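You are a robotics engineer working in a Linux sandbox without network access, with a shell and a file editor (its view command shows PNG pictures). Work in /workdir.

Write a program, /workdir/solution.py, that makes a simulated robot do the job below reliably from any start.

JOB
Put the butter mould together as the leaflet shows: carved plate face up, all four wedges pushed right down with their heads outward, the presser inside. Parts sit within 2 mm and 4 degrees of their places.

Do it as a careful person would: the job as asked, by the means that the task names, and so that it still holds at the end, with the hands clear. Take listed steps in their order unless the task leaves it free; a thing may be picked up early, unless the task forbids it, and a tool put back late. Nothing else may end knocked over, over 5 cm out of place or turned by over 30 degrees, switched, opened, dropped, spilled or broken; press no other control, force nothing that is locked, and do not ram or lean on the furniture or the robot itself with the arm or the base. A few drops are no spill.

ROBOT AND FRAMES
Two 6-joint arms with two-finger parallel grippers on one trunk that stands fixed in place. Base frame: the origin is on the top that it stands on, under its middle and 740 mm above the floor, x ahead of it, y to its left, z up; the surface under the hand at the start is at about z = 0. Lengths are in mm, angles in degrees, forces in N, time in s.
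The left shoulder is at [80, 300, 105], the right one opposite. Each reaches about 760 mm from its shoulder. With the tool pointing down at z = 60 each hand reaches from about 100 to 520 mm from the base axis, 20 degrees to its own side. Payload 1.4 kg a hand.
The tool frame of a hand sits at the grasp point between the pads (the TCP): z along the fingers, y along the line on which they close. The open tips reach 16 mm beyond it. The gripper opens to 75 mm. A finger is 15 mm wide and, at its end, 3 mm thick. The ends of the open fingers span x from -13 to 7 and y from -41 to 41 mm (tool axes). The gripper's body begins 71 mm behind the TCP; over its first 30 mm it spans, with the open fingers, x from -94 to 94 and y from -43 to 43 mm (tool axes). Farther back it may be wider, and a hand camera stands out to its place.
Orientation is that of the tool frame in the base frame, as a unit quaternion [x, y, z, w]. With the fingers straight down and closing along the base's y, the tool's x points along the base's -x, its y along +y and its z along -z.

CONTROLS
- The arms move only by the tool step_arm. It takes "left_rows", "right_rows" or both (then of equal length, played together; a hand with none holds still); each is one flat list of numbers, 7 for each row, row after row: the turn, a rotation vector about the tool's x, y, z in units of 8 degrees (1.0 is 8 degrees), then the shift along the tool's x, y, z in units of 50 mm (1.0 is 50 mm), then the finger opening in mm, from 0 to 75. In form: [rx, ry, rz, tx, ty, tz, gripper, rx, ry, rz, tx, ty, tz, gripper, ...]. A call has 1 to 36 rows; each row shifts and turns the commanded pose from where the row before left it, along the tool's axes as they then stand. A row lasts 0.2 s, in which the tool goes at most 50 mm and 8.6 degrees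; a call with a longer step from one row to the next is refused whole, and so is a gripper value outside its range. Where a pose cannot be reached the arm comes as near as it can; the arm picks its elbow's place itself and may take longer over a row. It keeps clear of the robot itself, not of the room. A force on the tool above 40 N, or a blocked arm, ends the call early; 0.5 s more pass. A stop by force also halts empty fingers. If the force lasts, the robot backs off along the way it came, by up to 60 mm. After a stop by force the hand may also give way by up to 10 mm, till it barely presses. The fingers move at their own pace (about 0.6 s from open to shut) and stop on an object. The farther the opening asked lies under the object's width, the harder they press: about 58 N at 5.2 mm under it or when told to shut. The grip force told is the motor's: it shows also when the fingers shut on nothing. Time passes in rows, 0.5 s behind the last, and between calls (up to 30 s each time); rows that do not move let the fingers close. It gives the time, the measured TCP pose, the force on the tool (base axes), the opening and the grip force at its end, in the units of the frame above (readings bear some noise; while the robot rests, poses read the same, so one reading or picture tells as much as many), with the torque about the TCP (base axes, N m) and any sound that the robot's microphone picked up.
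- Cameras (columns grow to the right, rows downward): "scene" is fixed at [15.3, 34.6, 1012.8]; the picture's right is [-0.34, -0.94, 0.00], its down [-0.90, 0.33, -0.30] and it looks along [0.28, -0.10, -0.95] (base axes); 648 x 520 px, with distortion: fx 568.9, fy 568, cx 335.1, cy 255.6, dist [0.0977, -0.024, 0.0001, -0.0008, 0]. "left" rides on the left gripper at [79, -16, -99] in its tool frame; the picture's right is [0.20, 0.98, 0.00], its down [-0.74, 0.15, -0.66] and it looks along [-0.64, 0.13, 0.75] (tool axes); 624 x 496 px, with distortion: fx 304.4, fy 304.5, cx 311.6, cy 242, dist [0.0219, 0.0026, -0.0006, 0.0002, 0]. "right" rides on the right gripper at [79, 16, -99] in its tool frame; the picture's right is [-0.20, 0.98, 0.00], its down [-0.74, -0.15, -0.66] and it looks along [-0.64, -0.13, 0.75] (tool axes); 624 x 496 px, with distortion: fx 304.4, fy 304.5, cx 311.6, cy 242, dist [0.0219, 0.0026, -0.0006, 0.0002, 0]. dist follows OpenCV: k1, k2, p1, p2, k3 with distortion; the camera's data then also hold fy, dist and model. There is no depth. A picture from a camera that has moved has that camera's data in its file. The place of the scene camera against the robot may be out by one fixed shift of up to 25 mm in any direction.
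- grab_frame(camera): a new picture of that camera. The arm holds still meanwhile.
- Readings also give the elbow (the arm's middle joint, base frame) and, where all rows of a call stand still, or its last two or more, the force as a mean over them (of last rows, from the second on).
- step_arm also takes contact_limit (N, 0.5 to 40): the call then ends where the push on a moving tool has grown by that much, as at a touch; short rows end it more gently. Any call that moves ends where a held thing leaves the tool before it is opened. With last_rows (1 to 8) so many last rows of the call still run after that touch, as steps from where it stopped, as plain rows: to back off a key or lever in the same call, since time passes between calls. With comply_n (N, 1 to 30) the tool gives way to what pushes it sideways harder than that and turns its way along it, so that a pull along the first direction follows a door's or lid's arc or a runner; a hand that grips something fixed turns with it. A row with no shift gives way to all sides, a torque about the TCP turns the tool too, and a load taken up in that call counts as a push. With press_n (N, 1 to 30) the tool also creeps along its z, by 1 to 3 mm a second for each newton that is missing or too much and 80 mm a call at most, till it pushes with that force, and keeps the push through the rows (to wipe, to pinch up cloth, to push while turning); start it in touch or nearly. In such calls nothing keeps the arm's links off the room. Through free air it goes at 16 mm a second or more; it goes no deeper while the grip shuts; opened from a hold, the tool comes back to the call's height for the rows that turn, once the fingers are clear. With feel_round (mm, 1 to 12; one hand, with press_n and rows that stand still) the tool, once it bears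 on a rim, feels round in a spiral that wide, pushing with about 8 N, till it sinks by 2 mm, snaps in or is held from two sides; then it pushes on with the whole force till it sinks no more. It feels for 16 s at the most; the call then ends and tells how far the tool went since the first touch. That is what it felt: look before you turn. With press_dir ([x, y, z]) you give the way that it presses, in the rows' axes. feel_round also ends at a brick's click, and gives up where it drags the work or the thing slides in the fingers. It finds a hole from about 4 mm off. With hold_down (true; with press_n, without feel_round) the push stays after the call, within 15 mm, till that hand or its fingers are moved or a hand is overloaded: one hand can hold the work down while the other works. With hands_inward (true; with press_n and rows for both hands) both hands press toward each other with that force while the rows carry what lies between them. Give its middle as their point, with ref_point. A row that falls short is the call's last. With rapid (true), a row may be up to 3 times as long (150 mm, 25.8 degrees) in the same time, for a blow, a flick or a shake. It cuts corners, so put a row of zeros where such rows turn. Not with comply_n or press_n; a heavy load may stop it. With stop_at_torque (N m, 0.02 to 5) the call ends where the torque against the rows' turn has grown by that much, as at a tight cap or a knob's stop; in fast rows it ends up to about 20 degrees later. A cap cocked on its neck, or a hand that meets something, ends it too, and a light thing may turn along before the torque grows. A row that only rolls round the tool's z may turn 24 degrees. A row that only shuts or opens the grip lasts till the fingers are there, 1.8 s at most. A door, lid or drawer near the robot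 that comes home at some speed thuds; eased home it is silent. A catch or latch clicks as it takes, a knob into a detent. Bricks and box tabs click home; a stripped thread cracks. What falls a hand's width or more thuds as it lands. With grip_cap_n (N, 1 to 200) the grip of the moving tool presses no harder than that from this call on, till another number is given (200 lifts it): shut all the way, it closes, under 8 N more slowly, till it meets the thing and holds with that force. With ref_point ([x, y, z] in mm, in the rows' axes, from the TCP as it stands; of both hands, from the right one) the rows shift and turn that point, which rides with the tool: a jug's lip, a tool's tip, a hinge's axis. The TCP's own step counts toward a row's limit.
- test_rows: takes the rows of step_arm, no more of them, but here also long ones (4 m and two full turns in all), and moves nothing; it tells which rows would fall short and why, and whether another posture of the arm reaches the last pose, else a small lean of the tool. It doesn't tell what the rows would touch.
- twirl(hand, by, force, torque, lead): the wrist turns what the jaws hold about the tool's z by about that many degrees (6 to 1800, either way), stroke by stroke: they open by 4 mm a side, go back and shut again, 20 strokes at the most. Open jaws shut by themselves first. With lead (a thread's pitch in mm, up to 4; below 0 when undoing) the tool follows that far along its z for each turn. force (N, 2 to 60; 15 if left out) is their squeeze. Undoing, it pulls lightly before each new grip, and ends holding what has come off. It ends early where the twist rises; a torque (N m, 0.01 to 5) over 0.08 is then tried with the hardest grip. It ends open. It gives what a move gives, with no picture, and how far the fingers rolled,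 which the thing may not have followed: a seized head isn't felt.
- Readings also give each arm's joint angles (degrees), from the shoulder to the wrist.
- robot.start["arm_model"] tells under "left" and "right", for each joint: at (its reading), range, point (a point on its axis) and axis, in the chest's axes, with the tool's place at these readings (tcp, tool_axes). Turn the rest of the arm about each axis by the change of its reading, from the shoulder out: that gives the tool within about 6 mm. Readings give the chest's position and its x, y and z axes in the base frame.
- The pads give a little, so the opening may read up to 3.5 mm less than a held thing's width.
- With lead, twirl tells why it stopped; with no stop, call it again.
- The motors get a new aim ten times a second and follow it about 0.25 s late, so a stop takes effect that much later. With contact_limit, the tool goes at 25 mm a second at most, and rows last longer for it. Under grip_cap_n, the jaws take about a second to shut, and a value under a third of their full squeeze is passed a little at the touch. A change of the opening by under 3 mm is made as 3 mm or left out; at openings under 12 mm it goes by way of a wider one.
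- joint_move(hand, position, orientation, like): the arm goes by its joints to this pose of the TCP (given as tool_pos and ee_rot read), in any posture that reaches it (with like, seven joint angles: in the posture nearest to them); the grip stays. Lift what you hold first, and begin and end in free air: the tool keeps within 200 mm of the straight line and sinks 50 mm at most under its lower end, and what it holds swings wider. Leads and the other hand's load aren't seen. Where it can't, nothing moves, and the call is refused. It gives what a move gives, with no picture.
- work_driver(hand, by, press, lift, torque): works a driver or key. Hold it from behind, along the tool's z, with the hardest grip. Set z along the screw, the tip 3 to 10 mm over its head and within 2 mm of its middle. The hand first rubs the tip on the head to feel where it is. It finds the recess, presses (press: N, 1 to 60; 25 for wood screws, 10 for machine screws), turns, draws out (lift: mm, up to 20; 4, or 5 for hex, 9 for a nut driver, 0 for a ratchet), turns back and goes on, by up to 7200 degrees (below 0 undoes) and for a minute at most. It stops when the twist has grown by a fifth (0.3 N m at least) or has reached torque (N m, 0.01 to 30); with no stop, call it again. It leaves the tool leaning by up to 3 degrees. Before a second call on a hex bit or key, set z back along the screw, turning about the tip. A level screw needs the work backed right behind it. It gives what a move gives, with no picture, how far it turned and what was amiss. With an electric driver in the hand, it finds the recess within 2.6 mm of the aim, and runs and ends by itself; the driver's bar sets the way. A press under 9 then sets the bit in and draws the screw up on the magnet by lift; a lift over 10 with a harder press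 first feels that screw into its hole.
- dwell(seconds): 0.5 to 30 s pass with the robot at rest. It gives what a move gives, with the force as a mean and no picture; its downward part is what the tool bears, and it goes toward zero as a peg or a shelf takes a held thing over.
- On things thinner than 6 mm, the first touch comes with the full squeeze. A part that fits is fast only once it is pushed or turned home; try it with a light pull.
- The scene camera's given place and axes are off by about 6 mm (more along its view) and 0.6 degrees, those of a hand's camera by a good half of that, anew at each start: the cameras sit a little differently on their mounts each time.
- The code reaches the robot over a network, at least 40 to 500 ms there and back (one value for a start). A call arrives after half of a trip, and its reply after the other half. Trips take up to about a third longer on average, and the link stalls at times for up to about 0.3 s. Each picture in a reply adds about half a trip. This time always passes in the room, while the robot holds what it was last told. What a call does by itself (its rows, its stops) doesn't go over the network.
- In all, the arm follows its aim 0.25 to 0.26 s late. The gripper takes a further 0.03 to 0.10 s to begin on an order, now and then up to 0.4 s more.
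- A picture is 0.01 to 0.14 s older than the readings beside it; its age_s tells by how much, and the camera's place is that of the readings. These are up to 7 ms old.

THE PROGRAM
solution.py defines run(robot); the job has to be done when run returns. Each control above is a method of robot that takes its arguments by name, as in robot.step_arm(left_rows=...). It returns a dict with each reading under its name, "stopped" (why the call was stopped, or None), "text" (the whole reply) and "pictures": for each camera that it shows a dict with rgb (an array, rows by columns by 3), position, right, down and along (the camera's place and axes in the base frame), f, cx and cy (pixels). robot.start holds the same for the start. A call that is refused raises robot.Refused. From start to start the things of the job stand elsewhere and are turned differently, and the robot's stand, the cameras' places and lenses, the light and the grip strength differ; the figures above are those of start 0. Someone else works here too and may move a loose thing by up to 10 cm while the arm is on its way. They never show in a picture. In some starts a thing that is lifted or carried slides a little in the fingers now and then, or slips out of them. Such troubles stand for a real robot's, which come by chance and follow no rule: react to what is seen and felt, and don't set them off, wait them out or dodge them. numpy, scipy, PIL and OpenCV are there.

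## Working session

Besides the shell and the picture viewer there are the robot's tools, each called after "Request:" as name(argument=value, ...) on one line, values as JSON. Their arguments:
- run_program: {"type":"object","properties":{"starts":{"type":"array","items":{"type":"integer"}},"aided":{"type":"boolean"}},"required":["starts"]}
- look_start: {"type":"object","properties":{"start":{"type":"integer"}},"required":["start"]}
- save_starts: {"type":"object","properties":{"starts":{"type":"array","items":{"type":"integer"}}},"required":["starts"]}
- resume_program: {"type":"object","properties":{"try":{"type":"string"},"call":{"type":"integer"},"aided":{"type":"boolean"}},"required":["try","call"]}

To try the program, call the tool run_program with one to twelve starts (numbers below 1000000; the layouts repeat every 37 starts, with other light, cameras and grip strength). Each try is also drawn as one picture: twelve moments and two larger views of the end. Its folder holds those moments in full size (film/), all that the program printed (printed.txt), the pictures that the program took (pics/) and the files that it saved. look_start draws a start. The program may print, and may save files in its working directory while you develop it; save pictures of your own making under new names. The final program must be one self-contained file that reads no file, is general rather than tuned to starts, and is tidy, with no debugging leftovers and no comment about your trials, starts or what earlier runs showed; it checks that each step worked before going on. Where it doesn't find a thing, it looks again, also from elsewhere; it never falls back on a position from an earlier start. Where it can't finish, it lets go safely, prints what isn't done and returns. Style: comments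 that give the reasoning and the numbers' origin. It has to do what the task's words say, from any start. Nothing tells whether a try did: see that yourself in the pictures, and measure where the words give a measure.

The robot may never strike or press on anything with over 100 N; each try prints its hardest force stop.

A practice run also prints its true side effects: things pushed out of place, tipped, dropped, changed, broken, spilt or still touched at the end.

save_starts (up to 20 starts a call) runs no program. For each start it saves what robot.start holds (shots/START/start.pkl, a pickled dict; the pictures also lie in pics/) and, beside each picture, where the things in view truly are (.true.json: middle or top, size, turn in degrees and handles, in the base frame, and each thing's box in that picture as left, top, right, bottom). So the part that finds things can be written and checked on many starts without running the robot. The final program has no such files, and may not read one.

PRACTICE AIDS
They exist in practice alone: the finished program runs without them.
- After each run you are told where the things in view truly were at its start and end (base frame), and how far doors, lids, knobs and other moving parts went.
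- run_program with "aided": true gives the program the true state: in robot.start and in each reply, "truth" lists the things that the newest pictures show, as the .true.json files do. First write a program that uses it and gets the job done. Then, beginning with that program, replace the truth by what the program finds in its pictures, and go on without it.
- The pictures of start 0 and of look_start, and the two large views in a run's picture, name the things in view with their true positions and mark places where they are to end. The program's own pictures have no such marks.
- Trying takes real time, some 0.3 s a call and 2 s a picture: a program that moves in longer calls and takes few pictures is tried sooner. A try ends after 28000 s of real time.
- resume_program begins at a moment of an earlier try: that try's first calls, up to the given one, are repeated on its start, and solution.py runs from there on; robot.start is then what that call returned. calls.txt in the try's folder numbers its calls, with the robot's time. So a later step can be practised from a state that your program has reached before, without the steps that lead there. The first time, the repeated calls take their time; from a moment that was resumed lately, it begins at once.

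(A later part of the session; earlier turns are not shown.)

```bash
cd /workdir; wc -l dev/src/*; ls dev; ls runs | tail -20
```

```text
   172 dev/src/10_geometry.py
   109 dev/src/15_shapes.py
    53 dev/src/20_kinematics.py
   235 dev/src/30_vision.py
    81 dev/src/35_woodmap.py
   119 dev/src/37_space.py
   115 dev/src/40_world.py
   178 dev/src/50_hand.py
   445 dev/src/60_bench.py
   384 dev/src/70_plan.py
   409 dev/src/80_job.py
  2300 total
ba.pkl
ba_parts.py
base.py
bias.py
build.py
crop.py
debug.py
drop.py
dry.py
ed.py
explib.py
feas.py
feas2.py
fin.py
fingerpar.py
hunt_lib.py
later
layouts.pkl
lk.py
mont.py
mv.py
params.py
pexp.py
pickplan.py
show_ba.py
sim.py
slides.py
solution_fallback.py
src
src_ctx2
src_ctx5
src_ctx7a
state.py
tr.py
x1.py
x2.py
019_start24
019_start6
020_start62
020_start63
021_start27
021_start28
021_start29
021_start30
021_start31
021_start32
021_start33
021_start34
022_start0
022_start2
022_start3
022_start35
022_start36
022_start4
022_start5
022_start7
```

```bash
cd /workdir; cat dev/src/80_job*
```

```text
# ---------------------------------------------------------------------------
# Handling one part
# ---------------------------------------------------------------------------

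# The doubt about a part's pose between the pads just after the grip (mm, degrees).
IN_HAND = np.array([0.8, 0.5, 0.6, 1.0, 0.8, 0.8])
# How far a seated part can lie off its place, by the play of its joint; the presser has twice as much.
PLAY = np.array([0.6, 0.6, 0.15, 0.4, 0.3, 0.4])
PRESS = 4.0  # mm beyond a touch; the soft arm then presses with about 1 N for each


def watch(bench, hand, *things):
    """Looks, and breaks off if one of these things is not where it should be."""
    verdicts = bench.look(hand)
    for thing in filter(None, things):
        if not thing.known or verdicts.get(thing) is False and thing.root is thing:
            raise Setback(f"the {thing.kind} is not where it was")
    return verdicts


def approach(bench, hand, part, grip):
    """Brings the hand down to a pose on a part, looking on the way."""
    planned = part.pose()
    hand.opening = grip.opening
    bench.go_above(hand, planned @ grip.pose)
    # First the fingertips are still over the part, then they are round it.
    for height in (OVER, 5):
        watch(bench, hand, part)
        if norm((part.pose() - planned)[:3, 3]) > 25:
            raise Setback(f"the {part.kind} has been moved")
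        hand.sink(part.pose() @ grip.pose, height, settle=height == 5)
    watch(bench, hand, part)
    hand.move(part.pose() @ grip.pose, speed=CREEP, shaking=True)


def close_on(bench, hand, part, grip):
    error = vector_of(inv(hand.pose()) @ part.pose() @ grip.reach.pose)
    hand.grip(0)
    # The pads give, so the opening reads up to 3.5 mm less than the part is wide.
    if not -4 < hand.gap - grip.width < 2.5:
        hand.grip(grip.opening)
        if not part.held:
            part.forget()
        raise Setback(f"the fingers missed the {part.kind}")
    if part.taken_from is None:
        part.taken_from = part.pose()
    # The pads centre the part and square it up; only its error along them remains.
    bench.put(part, hand, pose_of(error * [1, 0, 1, 0, 1, 0]) @ inv(grip.pose), IN_HAND)
    hand.load, hand.load_gap, part.seat, part.grip = part, hand.gap, None, grip


def grasp(bench, plan):
    approach(bench, plan.hand, plan.part, plan.grip.reach)
    close_on(bench, plan.hand, plan.part, plan.grip)


def take(bench, plan):
    hand, part, holder = plan.hand, plan.part, plan.part.parent
    grasp(bench, plan)
    start = eased = hand.pose()
    if part.kind == "wedge" and holder and not part.fallen:
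        # A wedge that is drawn along one wall of its slot can jam there and lift the block.
        mouth = part.pose() @ shift(5, 0, 24)
        eased = mouth @ ry(-2) @ inv(mouth) @ start
    hand.move(eased, shift(*LIFT[part.kind] * way_off(start)) @ eased, speed=2 * CREEP, shaking=True)
    if holder:
        bench.belief.loosen(holder, flat(1.5, 0.7))
    watch(bench, hand, part)


def hand_over(bench, plan):
    """Holds the part out between the arms, takes it with the other hand, and withdraws the first."""
    taker, giver, part = plan.hand, plan.part.parent, plan.part
    bench.park(taker)
    bench.cross(giver, giver.joints(plan.pose @ inv(bench.values[part]))[0], settle=True)
    bench.look(giver)
    taker.opening = plan.grip.opening
    try:
        taker.follow(way_to_meeting(taker, part.pose() @ plan.grip.pose), FAST / 2, settle=True)
        for back in (OVER, 5, 0):
            if bench.look(taker).get(part) is False:
                raise Setback(f"the {part.kind} is not where the other hand should hold it")
            taker.move(part.pose() @ plan.grip.pose @ shift(z=-back), settle=back > 0, shaking=back == 0)
        opening = part.grip.opening
        close_on(bench, taker, part, plan.grip)
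        giver.load = None
        giver.grip(opening)
    finally:
        leaving = giver if taker.load else taker
        tool = leaving.pose()
        leaving.move(tool @ shift(z=-STAND_OFF))
        leaving.follow(way_to_meeting(leaving, tool)[::-1], FAST / 2)
    watch(bench, taker, part)


def size_up(bench, hand, holder, tool):
    """Where the load will hide the holder, looks at that from a little way off first."""
    over = bench.way_up(hand, tool)[-1]
    best, most, points = None, 2 * bench.sight(hand, over, holder), bench.moving_points(hand)
    for angle in range(0, 360, 30) if most < 700 else ():
        q, room = hand.joints(shift(*apply(rz(angle), (120, 0, 0))) @ hand.pose(q=over))
        if room > 2 and in_free_air(hand, apply(hand.pose(q=q), points)):
            most, best = max((most, best), (bench.sight(hand, q, holder), q), key=lambda option: option[0])
    if best is not None:
        bench.park(bench.other(hand))
        bench.cross(hand, best, settle=True)
        watch(bench, hand, holder)


def bring(bench, plan):
    """Takes the held part to its seat's gate."""
    hand, seat = plan.hand, plan.seat
    planned = seat.frame()
    if seat.holder:
        size_up(bench, hand, seat.holder, plan.tool(shift(*seat.hover)))
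    bench.go_above(hand, plan.tool(shift(*seat.hover)))
    watch(bench, hand, plan.part, seat.holder)
    if norm((seat.frame() - planned)[:3, 3]) > 25:
        raise Setback("the board has been moved")
    hand.sink(plan.tool(shift(*seat.hover)), 0, settle=True)
    watch(bench, hand, plan.part, seat.holder)
    if seat.holder:
        steer(bench, plan, seat.gate, 1.0)


def steer(bench, plan, step, within):
    """Moves the held part to this shift from its seat, looking and correcting till it is within so many mm."""
    for _ in range(3):
        plan.hand.move(plan.tool(shift(*step)), settle=True)
        watch(bench, plan.hand, plan.part, plan.seat.holder)
        miss = plan.miss()
        if norm(miss[:2] - step[:2]) < within and abs(miss[2] - step[2]) < 2 and abs(miss[5]) < 0.6:
            break


def rub(plan, step, reach):
    """Rubs the part to and fro on the rim that it stands on, tipped so that its leading edge can drop in."""
    centre, goals = shift(*plan.pose[:3, 3]), []
    step = shift(*step[:2], plan.miss()[2] - PRESS)
    # A wedge has millimetres of play along its mortise, so it need only go across.
    for angle in (90, 270) if plan.part.kind == "wedge" else (90, 270, 0, 180, 90):
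        tipped = centre @ rz(angle) @ shift(reach) @ ry(1.5) @ rz(-angle) @ inv(centre)
        goals.append(plan.tool(step @ tipped))
    plan.hand.move(*goals, plan.tool(step), speed=CREEP, shaking=True)


def lower_in(bench, plan):
    """Lowers the part in short steps; where one gains nothing, the part stands on a rim."""
    hand, seat = plan.hand, plan.seat
    # Friction on the rim bends the soft wrist by up to 10 mm before the part slides at all.
    reaches = [4, 7, 10, 13]
    # Heights are known to about 2 mm, and matter less once the rim is far behind.
    down = seat.last + 2 + seat.rim / 10
    while (height := plan.miss()[2]) > down:
        goal = max(height - (7 if height > seat.rim - 5 else 15), seat.last or -PRESS)
        step = seat.gate * np.clip(goal / seat.gate[2], 0, 1)
        hand.move(plan.tool(shift(*step[:2], height - 1)), plan.tool(shift(*step[:2], goal)), speed=CREEP, shaking=True)
        if plan.miss()[2] > max(height - 2, down):
            if not reaches:
                raise Setback(f"the {plan.part.kind} does not go in")
            rub(plan, step, reaches.pop(0))
            bench.belief.loosen(seat.holder, flat(1.0, 0.3))
            watch(bench, hand, plan.part, seat.holder)
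        if norm(plan.miss()[:2] - step[:2]) > 6:
            raise Setback(f"the {plan.part.kind} has gone down beside its seat")
    if plan.part.kind == "presser":
        # It has 2 mm of play each way, and only now shows in one picture with the walls round it.
        steer(bench, plan, np.array([0, 0, max(height, 1) + 4]), 0.6)
    if not seat.last:
        hand.move(plan.tool(shift(z=min(height, 3) - PRESS)), speed=CREEP, shaking=True)


def slide_on(bench, plan):
    """Slides an end over both tenons, and then up to the sides' shoulders."""
    hand, out, centre = plan.hand, np.sign(plan.pose[0, 3]), shift(*plan.pose[:3, 3])

    def push(*steps, pitch=0.0):
        hand.move(*(plan.tool(shift(*step) @ centre @ ry(-pitch) @ inv(centre)) for step in steps),
                  speed=CREEP, shaking=True)
        # The board is loose, and the sides rock in their grooves at a touch.
        bench.belief.loosen(bench.board, flat(2.0, 0.7))
        for side in bench.all("side"):
            bench.belief.loosen(side, np.array([0.3, 0.1, 0.2, 2.5, 0.3, 0.1]))
        watch(bench, hand, plan.part, bench.board)
        return plan.miss()

    # The mortises fit from the board's height to 1.2 mm over it, and a touch tells that height best.
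    miss = push((plan.miss()[0], 0, -PRESS))
    level, lag, pitch = miss[2] + 0.6, np.zeros(3), 0.0
    hand.move(plan.tool(shift(miss[0], 0, level)), settle=True)
    # The tenons' tips meet the end at 40 mm, and at 24 they are through.
    for x in (24, 24, -3, -3, -3, -3):
        if x == 24 and out * miss[0] < 33:
            continue
        goal = np.array([out * x, 0, level])
        miss = push(np.array([miss[0] - out, 0, level]) - lag, goal - lag, pitch=pitch)
        if out * miss[0] < 0.8:
            return
        if out * miss[0] > 36 and lag.any():
            raise Setback("the end does not find the tenons")
        # Friction holds the end back and bends the wrist; the next push makes up for both.
        lag += np.clip(0.6 * (miss[:3] - goal), (-5, -1.5, 0), (5, 1.5, 0))
        pitch = np.clip(pitch + 0.8 * miss[4], -4, 4)


def set_down(bench, plan):
    plan.hand.move(plan.tool(shift(*plan.seat.gate)), settle=True)
    # The arm's errors leave the top's height in doubt by a few millimetres.
    plan.hand.move(plan.tool(shift(z=-PRESS - 2)), speed=CREEP, shaking=True)


def release(bench, plan):
    """Lets go, lifts the hand, and tells whether the part is seen in its place."""
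    hand, part, seat = plan.hand, plan.part, plan.seat
    hand.relax()
    hand.load = None
    # A wedge drops its last 15 mm, or may stick on the way.
    doubt = np.array([1.5, 1.5, 2 + seat.last / 3, 1.5, 1.5, 1.5]) if seat.holder else flat(5, 3)
    bench.put(part, seat.holder, plan.pose, doubt)
    hand.grip(min(75, part.grip.width + 14))
    hand.follow(bench.way_up(hand, hand.pose()), SLOW)
    hand.grip(75)
    if bench.look(hand, [part]).get(part) is False and part.known:
        part.forget()
    if not part.known:
        raise Setback(f"the {part.kind} is not where it was put")
    if seat.holder and not plan.done():
        return
    if seat.holder and not seat.last:
        bench.put(part, seat.holder, plan.pose, PLAY * (2 if part.kind == "presser" else 1))
    part.seat = seat


def push_home(bench, wedge, force):
    """Pushes a wedge down with the shut fingertips, and tells whether it is then seen to be right down."""
    costs = np.maximum(access(bench, wedge, [wedge.pose()], [wedge], PUSHES),
                       strain(bench, wedge, [wedge.pose() @ shift(z=-force)], PUSHES))
    h, g = np.unravel_index((costs + [push.cost for push in PUSHES]).argmin(), costs.shape)
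    if not np.isfinite(costs[h, g]):
        raise Setback("no hand can push the wedge")
    hand, plan = bench.hands[h], Plan(0, bench.hands[h], wedge, PUSHES[g], wedge.seat, wedge.seat.poses[0])
    approach(bench, hand, wedge, plan.grip)
    hand.move(bench.board.pose() @ plan.pose @ shift(z=-force) @ plan.grip.pose, speed=CREEP)
    hand.move(shift(z=25) @ hand.pose())
    bench.belief.loosen(wedge, np.array([1, 0.5, 1 + abs(plan.miss()[2]), 1, 1, 1]))
    bench.belief.loosen(bench.board, flat(1.0, 0.3))
    hand.follow(bench.way_up(hand, hand.pose()), 2 * SLOW)
    hand.grip(75)
    verdicts = bench.look(hand, [wedge])
    return wedge.known and verdicts.get(wedge) is not False and plan.miss()[2] < 1.5


def carry(bench, plan):
    if isinstance(plan, Handover):
        hand_over(bench, plan)
    elif not plan.seat:
        take(bench, plan)
    else:
        if not plan.part.held and plan.seat.holder and plan.begun():
            grasp(bench, plan)
        else:
            if not plan.part.held:
                take(bench, plan)
            bring(bench, plan)
        (set_down if not plan.seat.holder else slide_on if plan.part.kind == "end" else lower_in)(bench, plan)
        release(bench, plan)


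def recover(bench, plan):
    """After a setback: draws a held part out of its seat, and lifts the hands."""
    seat = getattr(plan, "seat", None)
    for hand in bench.hands:
        for _ in range(4):
            try:
                if hand.load:
                    hand.grip(0)   # shows whether the fingers still hold anything
                if seat and seat.holder and seat.holder.known and plan.part is hand.load \
                        and norm(plan.miss()[:3]) < norm(seat.gate):
                    hand.move(*(plan.tool(shift(*step)) for step in (seat.gate, seat.hover)),
                              speed=2 * CREEP, shaking=True)
                hand.follow(bench.way_up(hand, hand.pose()), 2 * SLOW)
                break
            except Setback:
                continue


def set_aside(bench, part):
    """Puts a held part down on the table: as it would rest there, or else as it hangs under the hand."""
    hanging = DOWN @ bench.values[part]
    hanging = shift(z=-apply(DOWN, bench.moving_points(part.parent))[:, 2].min()) @ hanging
    for rest in [rest @ rz(half) for half in (0, 180) for rest in RESTS[part.kind]] + [hanging]:
        if plan := detour(bench, part, part, [], rest):
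            return carry(bench, plan)
    raise Setback(f"the {part.kind} can't be put down")


# ---------------------------------------------------------------------------
# The job
# ---------------------------------------------------------------------------

MOST_MOVES = 50                # the job takes 14 when all goes well
PUSH_FORCES = (10, 10, 18, 26)  # N; a wedge that is not down is pushed again, and harder


class Job:
    """The leaflet's steps. What to do next follows from what is seen, so any mishap is simply made good."""

    def __init__(self, robot):
        self.bench = Bench(robot)
        self.steps = mould_seats(self.bench.board)
        self.pushes = dict.fromkeys(self.bench.all("wedge"), 0)
        self.firm = set()   # the wedges that are right down
        self.plan, self.surveyed, self.inspected = None, False, False

    def undone(self):
        """The seats of each step that is not complete."""
        self.firm, block = {wedge for wedge in self.firm if wedge.seat}, self.bench.block
        if block.taken_from is not None and self.steps[-1][0].kind != "block":
            self.steps.append([table_seat(block, block.taken_from)])
        return [seats for seats in self.steps if any(
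            part.seat not in seats or part.kind == "wedge" and part not in self.firm
            for part in self.bench.all(seats[0].kind))]

    def inspect(self):
        """Looks at the mould from all sides; a part that is not where it should be loses its seat."""
        bench, presser = self.bench, self.bench.all("presser")[0]
        for _ in range(3):
            bench.search([bench.board])
            bench.hunt(bench.board.pose()[:2, 3])
            # In a corner the presser is 2.4 mm off the middle; 2 are allowed, and four pictures err by up to 0.7.
            if not presser.seat or norm(bench.values[presser][:2, 3]) < 1.3:
                break
            self.plan = next_plan(bench, [presser], [presser.seat])
            carry(bench, self.plan)

    def advance(self, seats):
        """Makes one move of a step."""
        bench, self.plan = self.bench, None
        parts = bench.all(seats[0].kind)
        for hand in bench.hands:
            if hand.load and all(hand.load is not part.root for part in parts):
                return set_aside(bench, hand.load)
        bench.search([bench.board, *parts])
        for part, seat in itertools.product(parts, seats):
            if seat.holder and not part.seat and not part.held \
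                    and any(Plan(0, None, part, None, seat, pose).done() for pose in seat.poses):
                part.seat = seat
                return None
        if waiting := [part for part in parts if part.seat not in seats]:
            self.plan = next_plan(bench, waiting, [seat for seat in seats if all(seat is not p.seat for p in parts)])
            carry(bench, self.plan)
            # A fallen part may have leant on what was taken.
            for part in waiting:
                if part.known and part.fallen and not part.held:
                    part.forget()
            return None
        wedge = next(part for part in parts if part not in self.firm)
        if self.pushes[wedge] == len(PUSH_FORCES):
            raise Setback("a wedge does not go right down")
        self.pushes[wedge] += 1
        if push_home(bench, wedge, PUSH_FORCES[self.pushes[wedge] - 1]):
            self.firm.add(wedge)
        return None

    def work(self):
        """Goes on till the mould is together; returns the reason if it has to give up."""
        troubles = []
        for _ in range(MOST_MOVES):
            try:
                if not self.surveyed:
                    self.bench.search(self.bench.things)
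                    self.surveyed = True
                # The same trouble twice may mean that an earlier part has come out of place.
                if troubles and troubles.count(troubles[-1]) > 1 and not self.inspected:
                    self.inspected = True
                    self.inspect()
                if not self.undone():
                    self.inspect()
                if not self.undone():
                    return None
                self.advance(self.undone()[0])
            except Setback as reason:
                troubles.append(str(reason))
                self.inspected = False
                recover(self.bench, self.plan)
                if troubles.count(troubles[-1]) > 4:
                    break
        return troubles[-1] if troubles else "a part does not stay in its place"

    def withdraw(self):
        """Puts down whatever is still held, and parks both arms."""
        for hand in self.bench.hands:
            for _ in range(3):
                try:
                    if hand.load:
                        set_aside(self.bench, hand.load)
                    self.bench.park(hand)
                    break
                except Setback:
                    recover(self.bench, None)


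def run(robot):
    job = Job(robot)
    trouble = job.work()
    job.withdraw()
    if trouble:
        print(f"Not done, because {trouble}. Not in place:", ", ".join(seats[0].kind for seats in job.undone()))
```

```bash
cd /workdir; cat dev/src/70_plan*
```

```text
# ---------------------------------------------------------------------------
# Planning: which hand takes which part, how, and to which seat
# ---------------------------------------------------------------------------


class Grip:
    """The tool's pose in a part's frame. Leaning about the closing line is what extends an arm's reach.

    A part that stands on its edge may be tipped by the closing fingers; reach is where they close.
    """

    def __init__(self, pose, width, opening, cost=0.0, tipped=0):
        self.pose, self.width, self.opening, self.cost = pose, width, opening, cost
        self.reach = Grip(rx(tipped) @ pose, width, opening + 10) if tipped else self


def from_above(point, yaws, width, opening, toward_camera=0.0, penalty=0.0, tips=(0,)):
    return [Grip(shift(*point) @ rz(yaw) @ shift(-toward_camera) @ ry(lean) @ DOWN, width, opening,
                 (lean / 20) ** 2 + penalty + abs(tipped) / 2, tipped)
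            for yaw in yaws for lean in range(-65, 41, 5) for tipped in tips]


GRIPS = {
    # Off its middle, the plate can be taken from right in front of an arm's foot.
    "plate": [grip for x in (0, -40, 40) for grip in from_above((x, 0, TIP + 1.5), (0, 180), 56, 75, 0, abs(x) / 8)],
    # Held 15 mm off its middle, a side shows its near tenon to the camera.
    "side": from_above((0, 0, 60), (0, 180), 15, 32, 15, tips=(0, -6, 6)),
    "end": from_above((0, 0, 66), (0, 180), 14, 30, 5, tips=(0, -6, 6)),
    "wedge": from_above((10, 0, 70), (0, 180), 7, 25) + from_above((9.8, 0, 70), (90, 270), 20, 33, penalty=1),
    "presser": from_above((0, 0, 74), range(0, 360, 15), 28, 55),
    # A leaning hand clears the wedges only near the block's end.
    "block": from_above((0, 0, 24), (0, 180), 44, 66) + from_above((0, 0, 24), (0, 180), 44, 66, 45, 1),
}


def pinches(points, closing, width, opening, penalty=0.0):
    """Grips from all round that close on these points along the y axis of the turn closing; deep ones are firmer."""
    return [Grip(shift(*point) @ closing @ rz(half) @ ry(angle) @ shift(z=depth - TIP), width, opening,
                 penalty + 6 / (2 + depth))
            for point in points for half in (0, 180) for angle in range(0, 360, 15) for depth in (0, 2, 5, 10)]


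# Ways to take a part that has fallen; the other hand then takes it over. The
# penalties grow with the leverage that the part's weight has on the pads.
LENGTHWISE, THROUGH, UPRIGHT = rz(90), np.eye(4), rx(90)
PICKS = {
    "plate": pinches([(s * 45, 0, 5.5) for s in BOTH], THROUGH, 56, 75)
    + pinches([(s * 63, 0, 5.5) for s in BOTH], UPRIGHT, 11, 28),
    "side": pinches([(s * 40, 0, 35) for s in BOTH], UPRIGHT, 70, 75, 3)
    + pinches([(s * 81, 0, 35.2) for s in BOTH], UPRIGHT, 24, 40, 5)
    + pinches([(x, 0, z) for x in (-60, 0, 60) for z in (7, 63)], THROUGH, 15, 27, 2),
    # The mortises take the fingertips.
    "end": pinches([(0, 0, 30)], LENGTHWISE, 56.8, 67)
    + pinches([(s * 52.3, 0, 30) for s in BOTH], LENGTHWISE, 15.4, 26, 3)
    + pinches([(x, 0, z) for x in (-53, 0, 53) for z in (7, 69 - x * x / 180)], THROUGH, 14, 26, 2),
    # The shaft tapers by 6.8 degrees.
    "wedge": pinches([(5.2, 0, 26)], ry(3.4) @ LENGTHWISE, 10.4, 24) + pinches([(5.2, 0, 26)], THROUGH, 7, 22)
    + pinches([(9.8, 0, 56)], LENGTHWISE, 19.6, 33) + pinches([(9.8, 0, 56)], THROUGH, 7, 22),
    "presser": pinches([(s * 45, 0, 7) for s in BOTH], THROUGH, 56, 75)
    + pinches([(s * 62, 0, 7) for s in BOTH], UPRIGHT, 14, 30),
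    "block": [],
}


def fingertips_on(point):
    """Poses in which the shut fingers' lowest edge touches a point."""
    edge = FINGER_POINTS * (1, 0, 1)
    pushes = from_above(point, (0, 90, 180, 270), 0, 0)
    for push in pushes:
        points = apply(push.pose, edge)
        push.pose = shift(*point - points[points[:, 2] < points[:, 2].min() + 0.5].mean(0)) @ push.pose
    return pushes


PUSHES = fingertips_on((8, 0, 74))
# How far a part must rise, without turning, to come free of where it stands.
LIFT = {"plate": 15, "side": 18, "end": 18, "wedge": 30, "presser": 15, "block": 15}


class Seat:
    """A place for a part, on a holder or on the table (None).

    poses: one, or two where the part fits either way round. From there, hover is
    the shift at which it is free of all else, and gate the shift just short of the
    first touch. rim is the height of the last edge that it must get past, and last
    the height at which it is let go.
    """

    def __init__(self, kind, holder, poses, hover, gate, rim=0.0, last=0.0):
        self.kind, self.holder, self.poses, self.rim, self.last = kind, holder, poses, rim, last
        self.hover, self.gate = np.array(hover, float), np.array(gate, float)

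    def frame(self):
        return self.holder.pose() if self.holder else np.eye(4)

    def way_in(self, pose):
        return [self.frame() @ shift(*step) @ pose for step in (self.hover, self.gate, (0, 0, self.last))]


def mould_seats(board):
    """The leaflet's steps in order, each with its seats."""
    def either_way(x, y, z, yaw=0):
        return [shift(x, y, z) @ rz(yaw + half) for half in (0, 180)]

    # The wedge's head comes to rest on the tenon, and its back against the end. It is
    # let go 15 mm early, because leaning fingers would meet the end's top.
    wedge_z = GROOVE_FLOOR + TENON_TOP - 37.8
    return [
        [Seat("plate", board, either_way(0, 0, BOARD_TOP), (0, 0, 18), (0, 0, 12), 5)],
        [Seat("side", board, either_way(0, y * SIDE_Y, GROOVE_FLOOR), (0, 4 * y, 22), (0, y, 9), 5) for y in BOTH],
        [Seat("end", board, either_way(x * 77, 0, BOARD_TOP, 90), (x * 50, 0, 10), (x * 45, 0, 2)) for x in BOTH],
        [Seat("wedge", board, [shift(x * 85, y * SIDE_Y, wedge_z) @ rz(90 - 90 * x)], (x * 6, 0, 46), (x, 0, 42),
              37.8, 15) for x in BOTH for y in BOTH],
        [Seat("presser", board, either_way(0, 0, PLATE_TOP), (0, 0, 73), (0, 0, 69), 54)]]


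def table_seat(thing, pose):
    return Seat(thing.kind, None, [pose], (0, 0, 25), (0, 0, 8))


class Plan:
    """A hand's grip on a part, and the seat and pose to take it to; without a seat it is only picked up."""

    def __init__(self, cost, hand, part, grip, seat=None, pose=None):
        self.cost, self.hand, self.part, self.grip, self.seat, self.pose = cost, hand, part, grip, seat, pose

    def tool(self, step):
        """Where the tool must be for the held part to be at its seat, moved by step in the holder's axes."""
        return self.seat.frame() @ step @ self.pose @ inv(self.part.values[self.part])

    def miss(self):
        """The part's shift and turn from its seat, in the holder's axes."""
        pose = inv(self.seat.frame()) @ self.part.pose()
        return np.r_[pose[:3, 3] - self.pose[:3, 3], vector_of(pose @ inv(self.pose))[3:]]

    def begun(self):
        """Whether the part is somewhere between its seat's gate and the seat."""
        miss, gate = self.miss(), self.seat.gate
        along = np.clip(miss[:3] @ gate / (gate @ gate), 0, 0.92)
        return norm(miss[:3] - along * gate) < 5 and norm(miss[3:]) < 10

    def done(self):
        """Whether the part is in its seat, as far as pictures tell; they show heights less well."""
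        miss, seat = self.miss(), self.seat
        return norm(miss[:2]) < 2 + seat.last / 5 and miss[2] < 2 + seat.rim / 10 + seat.last and norm(miss[3:]) < 4


def grips_for(part):
    if part.held:
        return [Grip(inv(part.values[part]), part.grip.width, min(part.grip.width + 14, 75))]
    return GRIPS[part.kind]


def strain(bench, part, poses, grips=None):
    """A cost for each hand and grip with the part at all these poses: high near a joint's limit."""
    tools = np.array(poses)[..., None, :, :] @ np.array([grip.pose for grip in grips or grips_for(part)])
    rooms = np.stack([hand.joints(tools)[1] for hand in bench.hands], -2).min(0)
    return np.where(rooms > (0.5 if part.held else 3), 12 / np.maximum(rooms, 0.5), np.inf)


def access(bench, part, poses, ignore=(), grips=None):
    """The strain, but infinite where the open hand would touch something on the last of its way."""
    costs, grips = strain(bench, part, poses, grips), grips or grips_for(part)
    slack = 2 if part.held else 0   # a part that is held already must go where it can
    for h, g in zip(*np.nonzero(np.isfinite(costs))):
        tools, points = np.array(poses) @ grips[g].pose, bench.hands[h].points(grips[g].opening)
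        points = np.vstack([apply(tool, points) for tool in tools]
                           + [apply(tools[-1], points) + height * way_off(tools[-1]) for height in (8, 18, 30)])
        if abs(tools[-1][2, 1]) > 0.85 or points[:, 2].min() < 0.5 - slack or trespasses(bench.hands[h], points) \
                or bench.clearance(points, ignore, 3.0) < 2 - slack:
            costs[h, g] = np.inf
    return costs


def taking(bench, part, grips=None):
    if part.root.held:
        return np.array([[0.0 if hand is part.parent else np.inf] for hand in bench.hands])
    here, grips = part.pose(), grips or GRIPS[part.kind]
    reaches = [grip.reach for grip in grips]
    lifted = strain(bench, part, [shift(z=LIFT[part.kind]) @ here], reaches)
    return np.maximum(access(bench, part, [here], (), reaches), lifted) + [grip.cost for grip in grips]


def placing(bench, part, seat, grips=None):
    return np.array([access(bench, part, seat.way_in(pose), bench.group(part), grips) for pose in seat.poses])


def cheapest(bench, part, seat, costs):
    p, h, g = np.unravel_index(costs.argmin(), costs.shape)
    return Plan(costs[p, h, g], bench.hands[h], part, grips_for(part)[g], seat, seat.poses[p])


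def free_spots(bench, thing, rest):
    """Poses on the table, between the arms and short of the leaflet, with room for the thing."""
    points = np.vstack([apply(rest @ inv(thing.pose()) @ member.pose(), member.solid.points[::4])
                        for member in bench.group(thing)])
    # A part that has fallen needs room for a hand all round it.
    fallen = [other.pose()[:2, 3] for other in bench.obstacles([thing]) if other.fallen]
    spots = [shift(x, y) @ rz(yaw) for x in range(190, 400, 40) for y in range(-400, 401, 40)
             if all(norm(place - (x, y)) > 200 for place in fallen) for yaw in range(0, 360, 15)]
    return np.array([spot @ rest for spot in spots if apply(spot, points)[:, 0].max() < AHEAD - 40
                     and bench.clearance(apply(spot, points), bench.group(thing), 30) > 25]).reshape(-1, 4, 4)


def detour(bench, mover, part, seats, rest=np.eye(4)):
    """A move to a spot on the table from which the part can reach the seats, or None.

    The mover is the part itself, or the block in which it stands.
    """
    spots, take = free_spots(bench, mover, rest), taking(bench, mover)
    costs = (strain(bench, mover, [spots, shift(z=25) @ spots]) + take).min((1, 2), initial=np.inf)
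    spots, costs = spots[np.isfinite(costs)], costs[np.isfinite(costs)]
    costs += np.linalg.norm(spots[:, :2, 3] - mover.pose()[:2, 3], axis=1) / 200
    if seats and len(spots):
        # What comes next is judged as if the hand had let go.
        before, parent = bench.belief.state(), mover.parent
        there = spots @ inv(mover.pose()) @ part.pose()
        bench.put(mover, None, shift(z=-500), 0)
        again = strain(bench, part, [there, shift(z=LIFT[part.kind]) @ there])
        again += [grip.cost for grip in GRIPS[part.kind]]
        onward = np.array([(again + placing(bench, part, seat).min(0)).min((1, 2)) for seat in seats])
        mover.parent = parent
        bench.belief.restore(before)
        # Serving one seat matters most; failing that, a spot where the next grip is easy helps.
        costs += np.minimum(onward.min(0), 50 + again.min((1, 2))) + np.minimum(onward, 25).sum(0) * (mover is not part)
    for spot in spots[np.argsort(costs)[:40]]:
        seat = table_seat(mover, spot)
        plan = cheapest(bench, mover, seat, take + placing(bench, mover, seat))
        if np.isfinite(plan.cost):
            return plan
    return None


def direct_plan(bench, parts, seats):
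    """The easiest move to a seat. Like parts go to whichever seats leave the easiest moves for all of them."""
    takes = [taking(bench, part) for part in parts]
    places = [placing(bench, parts[0], seat) for seat in seats]
    plans = [[cheapest(bench, part, seat, take + place) for seat, place in zip(seats, places)]
             for part, take in zip(parts, takes)]
    choices = [[row[k] for row, k in zip(plans, order)]
               for order in itertools.permutations(range(len(seats)), len(parts))]
    plan = min(min(choices, key=lambda choice: sum(min(plan.cost, 50) for plan in choice)), key=lambda plan: plan.cost)
    return plan if np.isfinite(plan.cost) else None


# ---------------------------------------------------------------------------
# Planning for a part that has to change hands
# ---------------------------------------------------------------------------

STAND_OFF = 60.0   # how far back along its fingers a hand waits


class Handover:
    """The part's pose in the air between the arms, and the grip with which the other hand takes it there."""

    def __init__(self, cost, hand, part, grip, pose):
        self.cost, self.hand, self.part, self.grip, self.pose = cost, hand, part, grip, pose


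def meeting_poses(part, safe):
    """Poses turned every way, midway between the arms and over the safe height."""
    random = np.random.default_rng(0)
    poses = np.tile(np.eye(4), (40000, 1, 1))
    poses[:, :3, :3] = Rotation.from_quat(random.standard_normal((len(poses), 4))).as_matrix()
    poses[:, :3, 3] = random.uniform((240, -70, 160), (400, 70, 340), (len(poses), 3))
    poses = poses @ shift(*-part.solid.middle)
    return poses[(poses[:, 2, :3] @ part.solid.corners.T).min(1) + poses[:, 2, 3] > safe]


def way_to_meeting(hand, tool):
    """The joints' path from the parking place to where a hand waits short of a pose."""
    return np.linspace(parked(hand), hand.joints(tool @ shift(z=-STAND_OFF))[0], 40)


def apart(points, others):
    return cKDTree(points).query(others, distance_upper_bound=50)[0].min()


def handover(bench, giver, part, held, wishes):
    """The best way to pass a part, held with that grip, to the other hand; wishes are (cost, grip) for that hand."""
    taker, safe = bench.other(giver), bench.safe_height()
    # Margins shrink once the part is held, so that what was planned stays possible with the grip as it came out.
    margin = 0.5 if part.held else 1.0

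    def rooms(hand, tools):
        """How far the joints stay from their limits, where the wrist is on its own side and over the work."""
        wrists = tools[:, :3, 3] - 200 * tools[:, :3, 2]
        return np.minimum(hand.joints(tools)[1], hand.joints(tools @ shift(z=-STAND_OFF))[1]) \
            * (SIGN[hand.side] * wrists[:, 1] > 60 + 10 * margin) * (wrists[:, 2] > safe + 50)

    def swept(hand, grip):
        return np.vstack([apply(grip.pose @ shift(z=-back), hand.points(grip.opening)) for back in (0, 15, 35, 60)])

    def arrives(hand, grip, pose, others):
        path = way_to_meeting(hand, pose @ grip.pose)[::3]
        points = np.vstack([apply(hand.pose(q=q), hand.points(grip.opening)) for q in path])
        return points[:, 2].min() > safe and in_free_air(hand, points) \
            and apart(apply(pose, others), points) > 25 * margin

    poses, options = meeting_poses(part, safe), []
    room = rooms(giver, poses @ held.pose)
    poses, room = poses[room > 8 * margin], room[room > 8 * margin]
    for cost, grip in sorted(wishes, key=lambda wish: wish[0]):
        if options and cost > min(option.cost for option in options):
            break
        if apart(swept(giver, held), swept(taker, grip)) < 10 * margin:
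            continue
        both = np.minimum(room, rooms(taker, poses @ grip.pose))
        for k in np.argsort(-both)[:int(8 / margin ** 2)]:
            if both[k] > 8 * margin and all(
                    arrives(hand, one, poses[k], np.vstack([part.solid.points, swept(bench.other(hand), other)]))
                    for hand, one, other in ((giver, held, grip), (taker, grip, held))):
                options.append(Handover(cost + 40 / both[k], taker, part, grip, poses[k]))
                break
    return min(options, key=lambda option: option.cost, default=None)


def wishes_for(bench, part, seats):
    """For each hand, (cost, grip) for the grips in which it would be of use to get a part."""
    grips = [grip for grip in GRIPS[part.kind] if grip.reach is grip]
    costs = np.min([placing(bench, part, seat, grips).min(0) for seat in seats], 0)
    if part.kind == "wedge":
        # A wedge can't be stood on the table; it may have to change hands twice.
        spare = [(40, grip) for grip in PICKS["wedge"] if grip.cost < 1 and grip.width < 15 and grip.pose[2, 3] < 35]
    else:
        spare, costs = [], np.minimum(costs, 25)
    return {hand: [(cost + grip.cost, grip) for cost, grip in zip(row, grips) if np.isfinite(cost)] + spare
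            for hand, row in zip(bench.hands, costs)}


def picking(bench, part, seats):
    """The best way to pick a part up such that the other hand can take it over, or None."""
    if not PICKS[part.kind]:
        return None
    grips, wishes = PICKS[part.kind], wishes_for(bench, part, seats)
    costs, plans = taking(bench, part, grips), []
    for h, g in zip(*np.unravel_index(np.argsort(costs, None)[:60], costs.shape)):
        hand = bench.hands[h]
        if not np.isfinite(costs[h, g]) or len(plans) > 7:
            break
        if not any(plan.hand is hand and norm(plan.grip.pose - grips[g].pose) < 8 for plan in plans):
            onward = handover(bench, hand, part, grips[g], wishes[bench.other(hand)])
            plans.append(Plan(costs[h, g] + (onward.cost if onward else np.inf), hand, part, grips[g]))
    return min((plan for plan in plans if np.isfinite(plan.cost)), key=lambda plan: plan.cost, default=None)


def plan_for(bench, parts, seats):
    """A move for one of these like parts: to a seat, to a better spot, into a hand or into the other; or None."""
    part, plan = parts[0], None
    if not (part.held and part.grip in PICKS[part.kind]):
        mover = bench.block if part.parent is bench.block and not part.fallen else part
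        plan = direct_plan(bench, parts, seats) or (mover.kind != "wedge" and detour(bench, mover, part, seats))
    if not plan and part.held:
        return handover(bench, part.parent, part, grips_for(part)[0],
                        wishes_for(bench, part, seats)[bench.other(part.parent)])
    return plan or picking(bench, part, seats)


def clearing(bench, part):
    """A move that takes the nearest neighbour out of the way of the hand that wants a part, or None."""
    points = apply(part.pose(), part.solid.points)
    gaps = {thing: apart(points, apply(thing.pose(), thing.solid.points)) for thing in bench.obstacles([part])
            if thing.kind not in ("board", "rack", "wedge") and thing.parent is not bench.board}
    moves = (detour(bench, thing, thing, []) for thing in sorted(gaps, key=gaps.get) if gaps[thing] < 50)
    return next(filter(None, moves), None)


def next_plan(bench, parts, seats):
    """The next move of a step: a held part first, then one that is part way in, then one that has fallen."""
    held = [part for part in parts if part.held]
    for part, seat in itertools.product([] if held else parts, seats):
        for pose in seat.poses:
            if seat.holder and Plan(0, None, part, None, seat, pose).begun():
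                costs = taking(bench, part) + access(bench, part, [seat.frame() @ pose], [part])
                h, g = np.unravel_index(costs.argmin(), costs.shape)
                if np.isfinite(costs[h, g]):
                    return Plan(costs[h, g], bench.hands[h], part, GRIPS[part.kind][g], seat, pose)
    groups = [[part] for part in parts if part.fallen] + [[part for part in parts if not part.fallen]]
    moves = itertools.chain((plan_for(bench, group, seats) for group in ([held] if held else groups) if group),
                            (clearing(bench, part) for part in parts if not held))
    if plan := next(filter(None, moves), None):
        return plan
    raise Setback(f"no hand can move the {parts[0].kind}")
```

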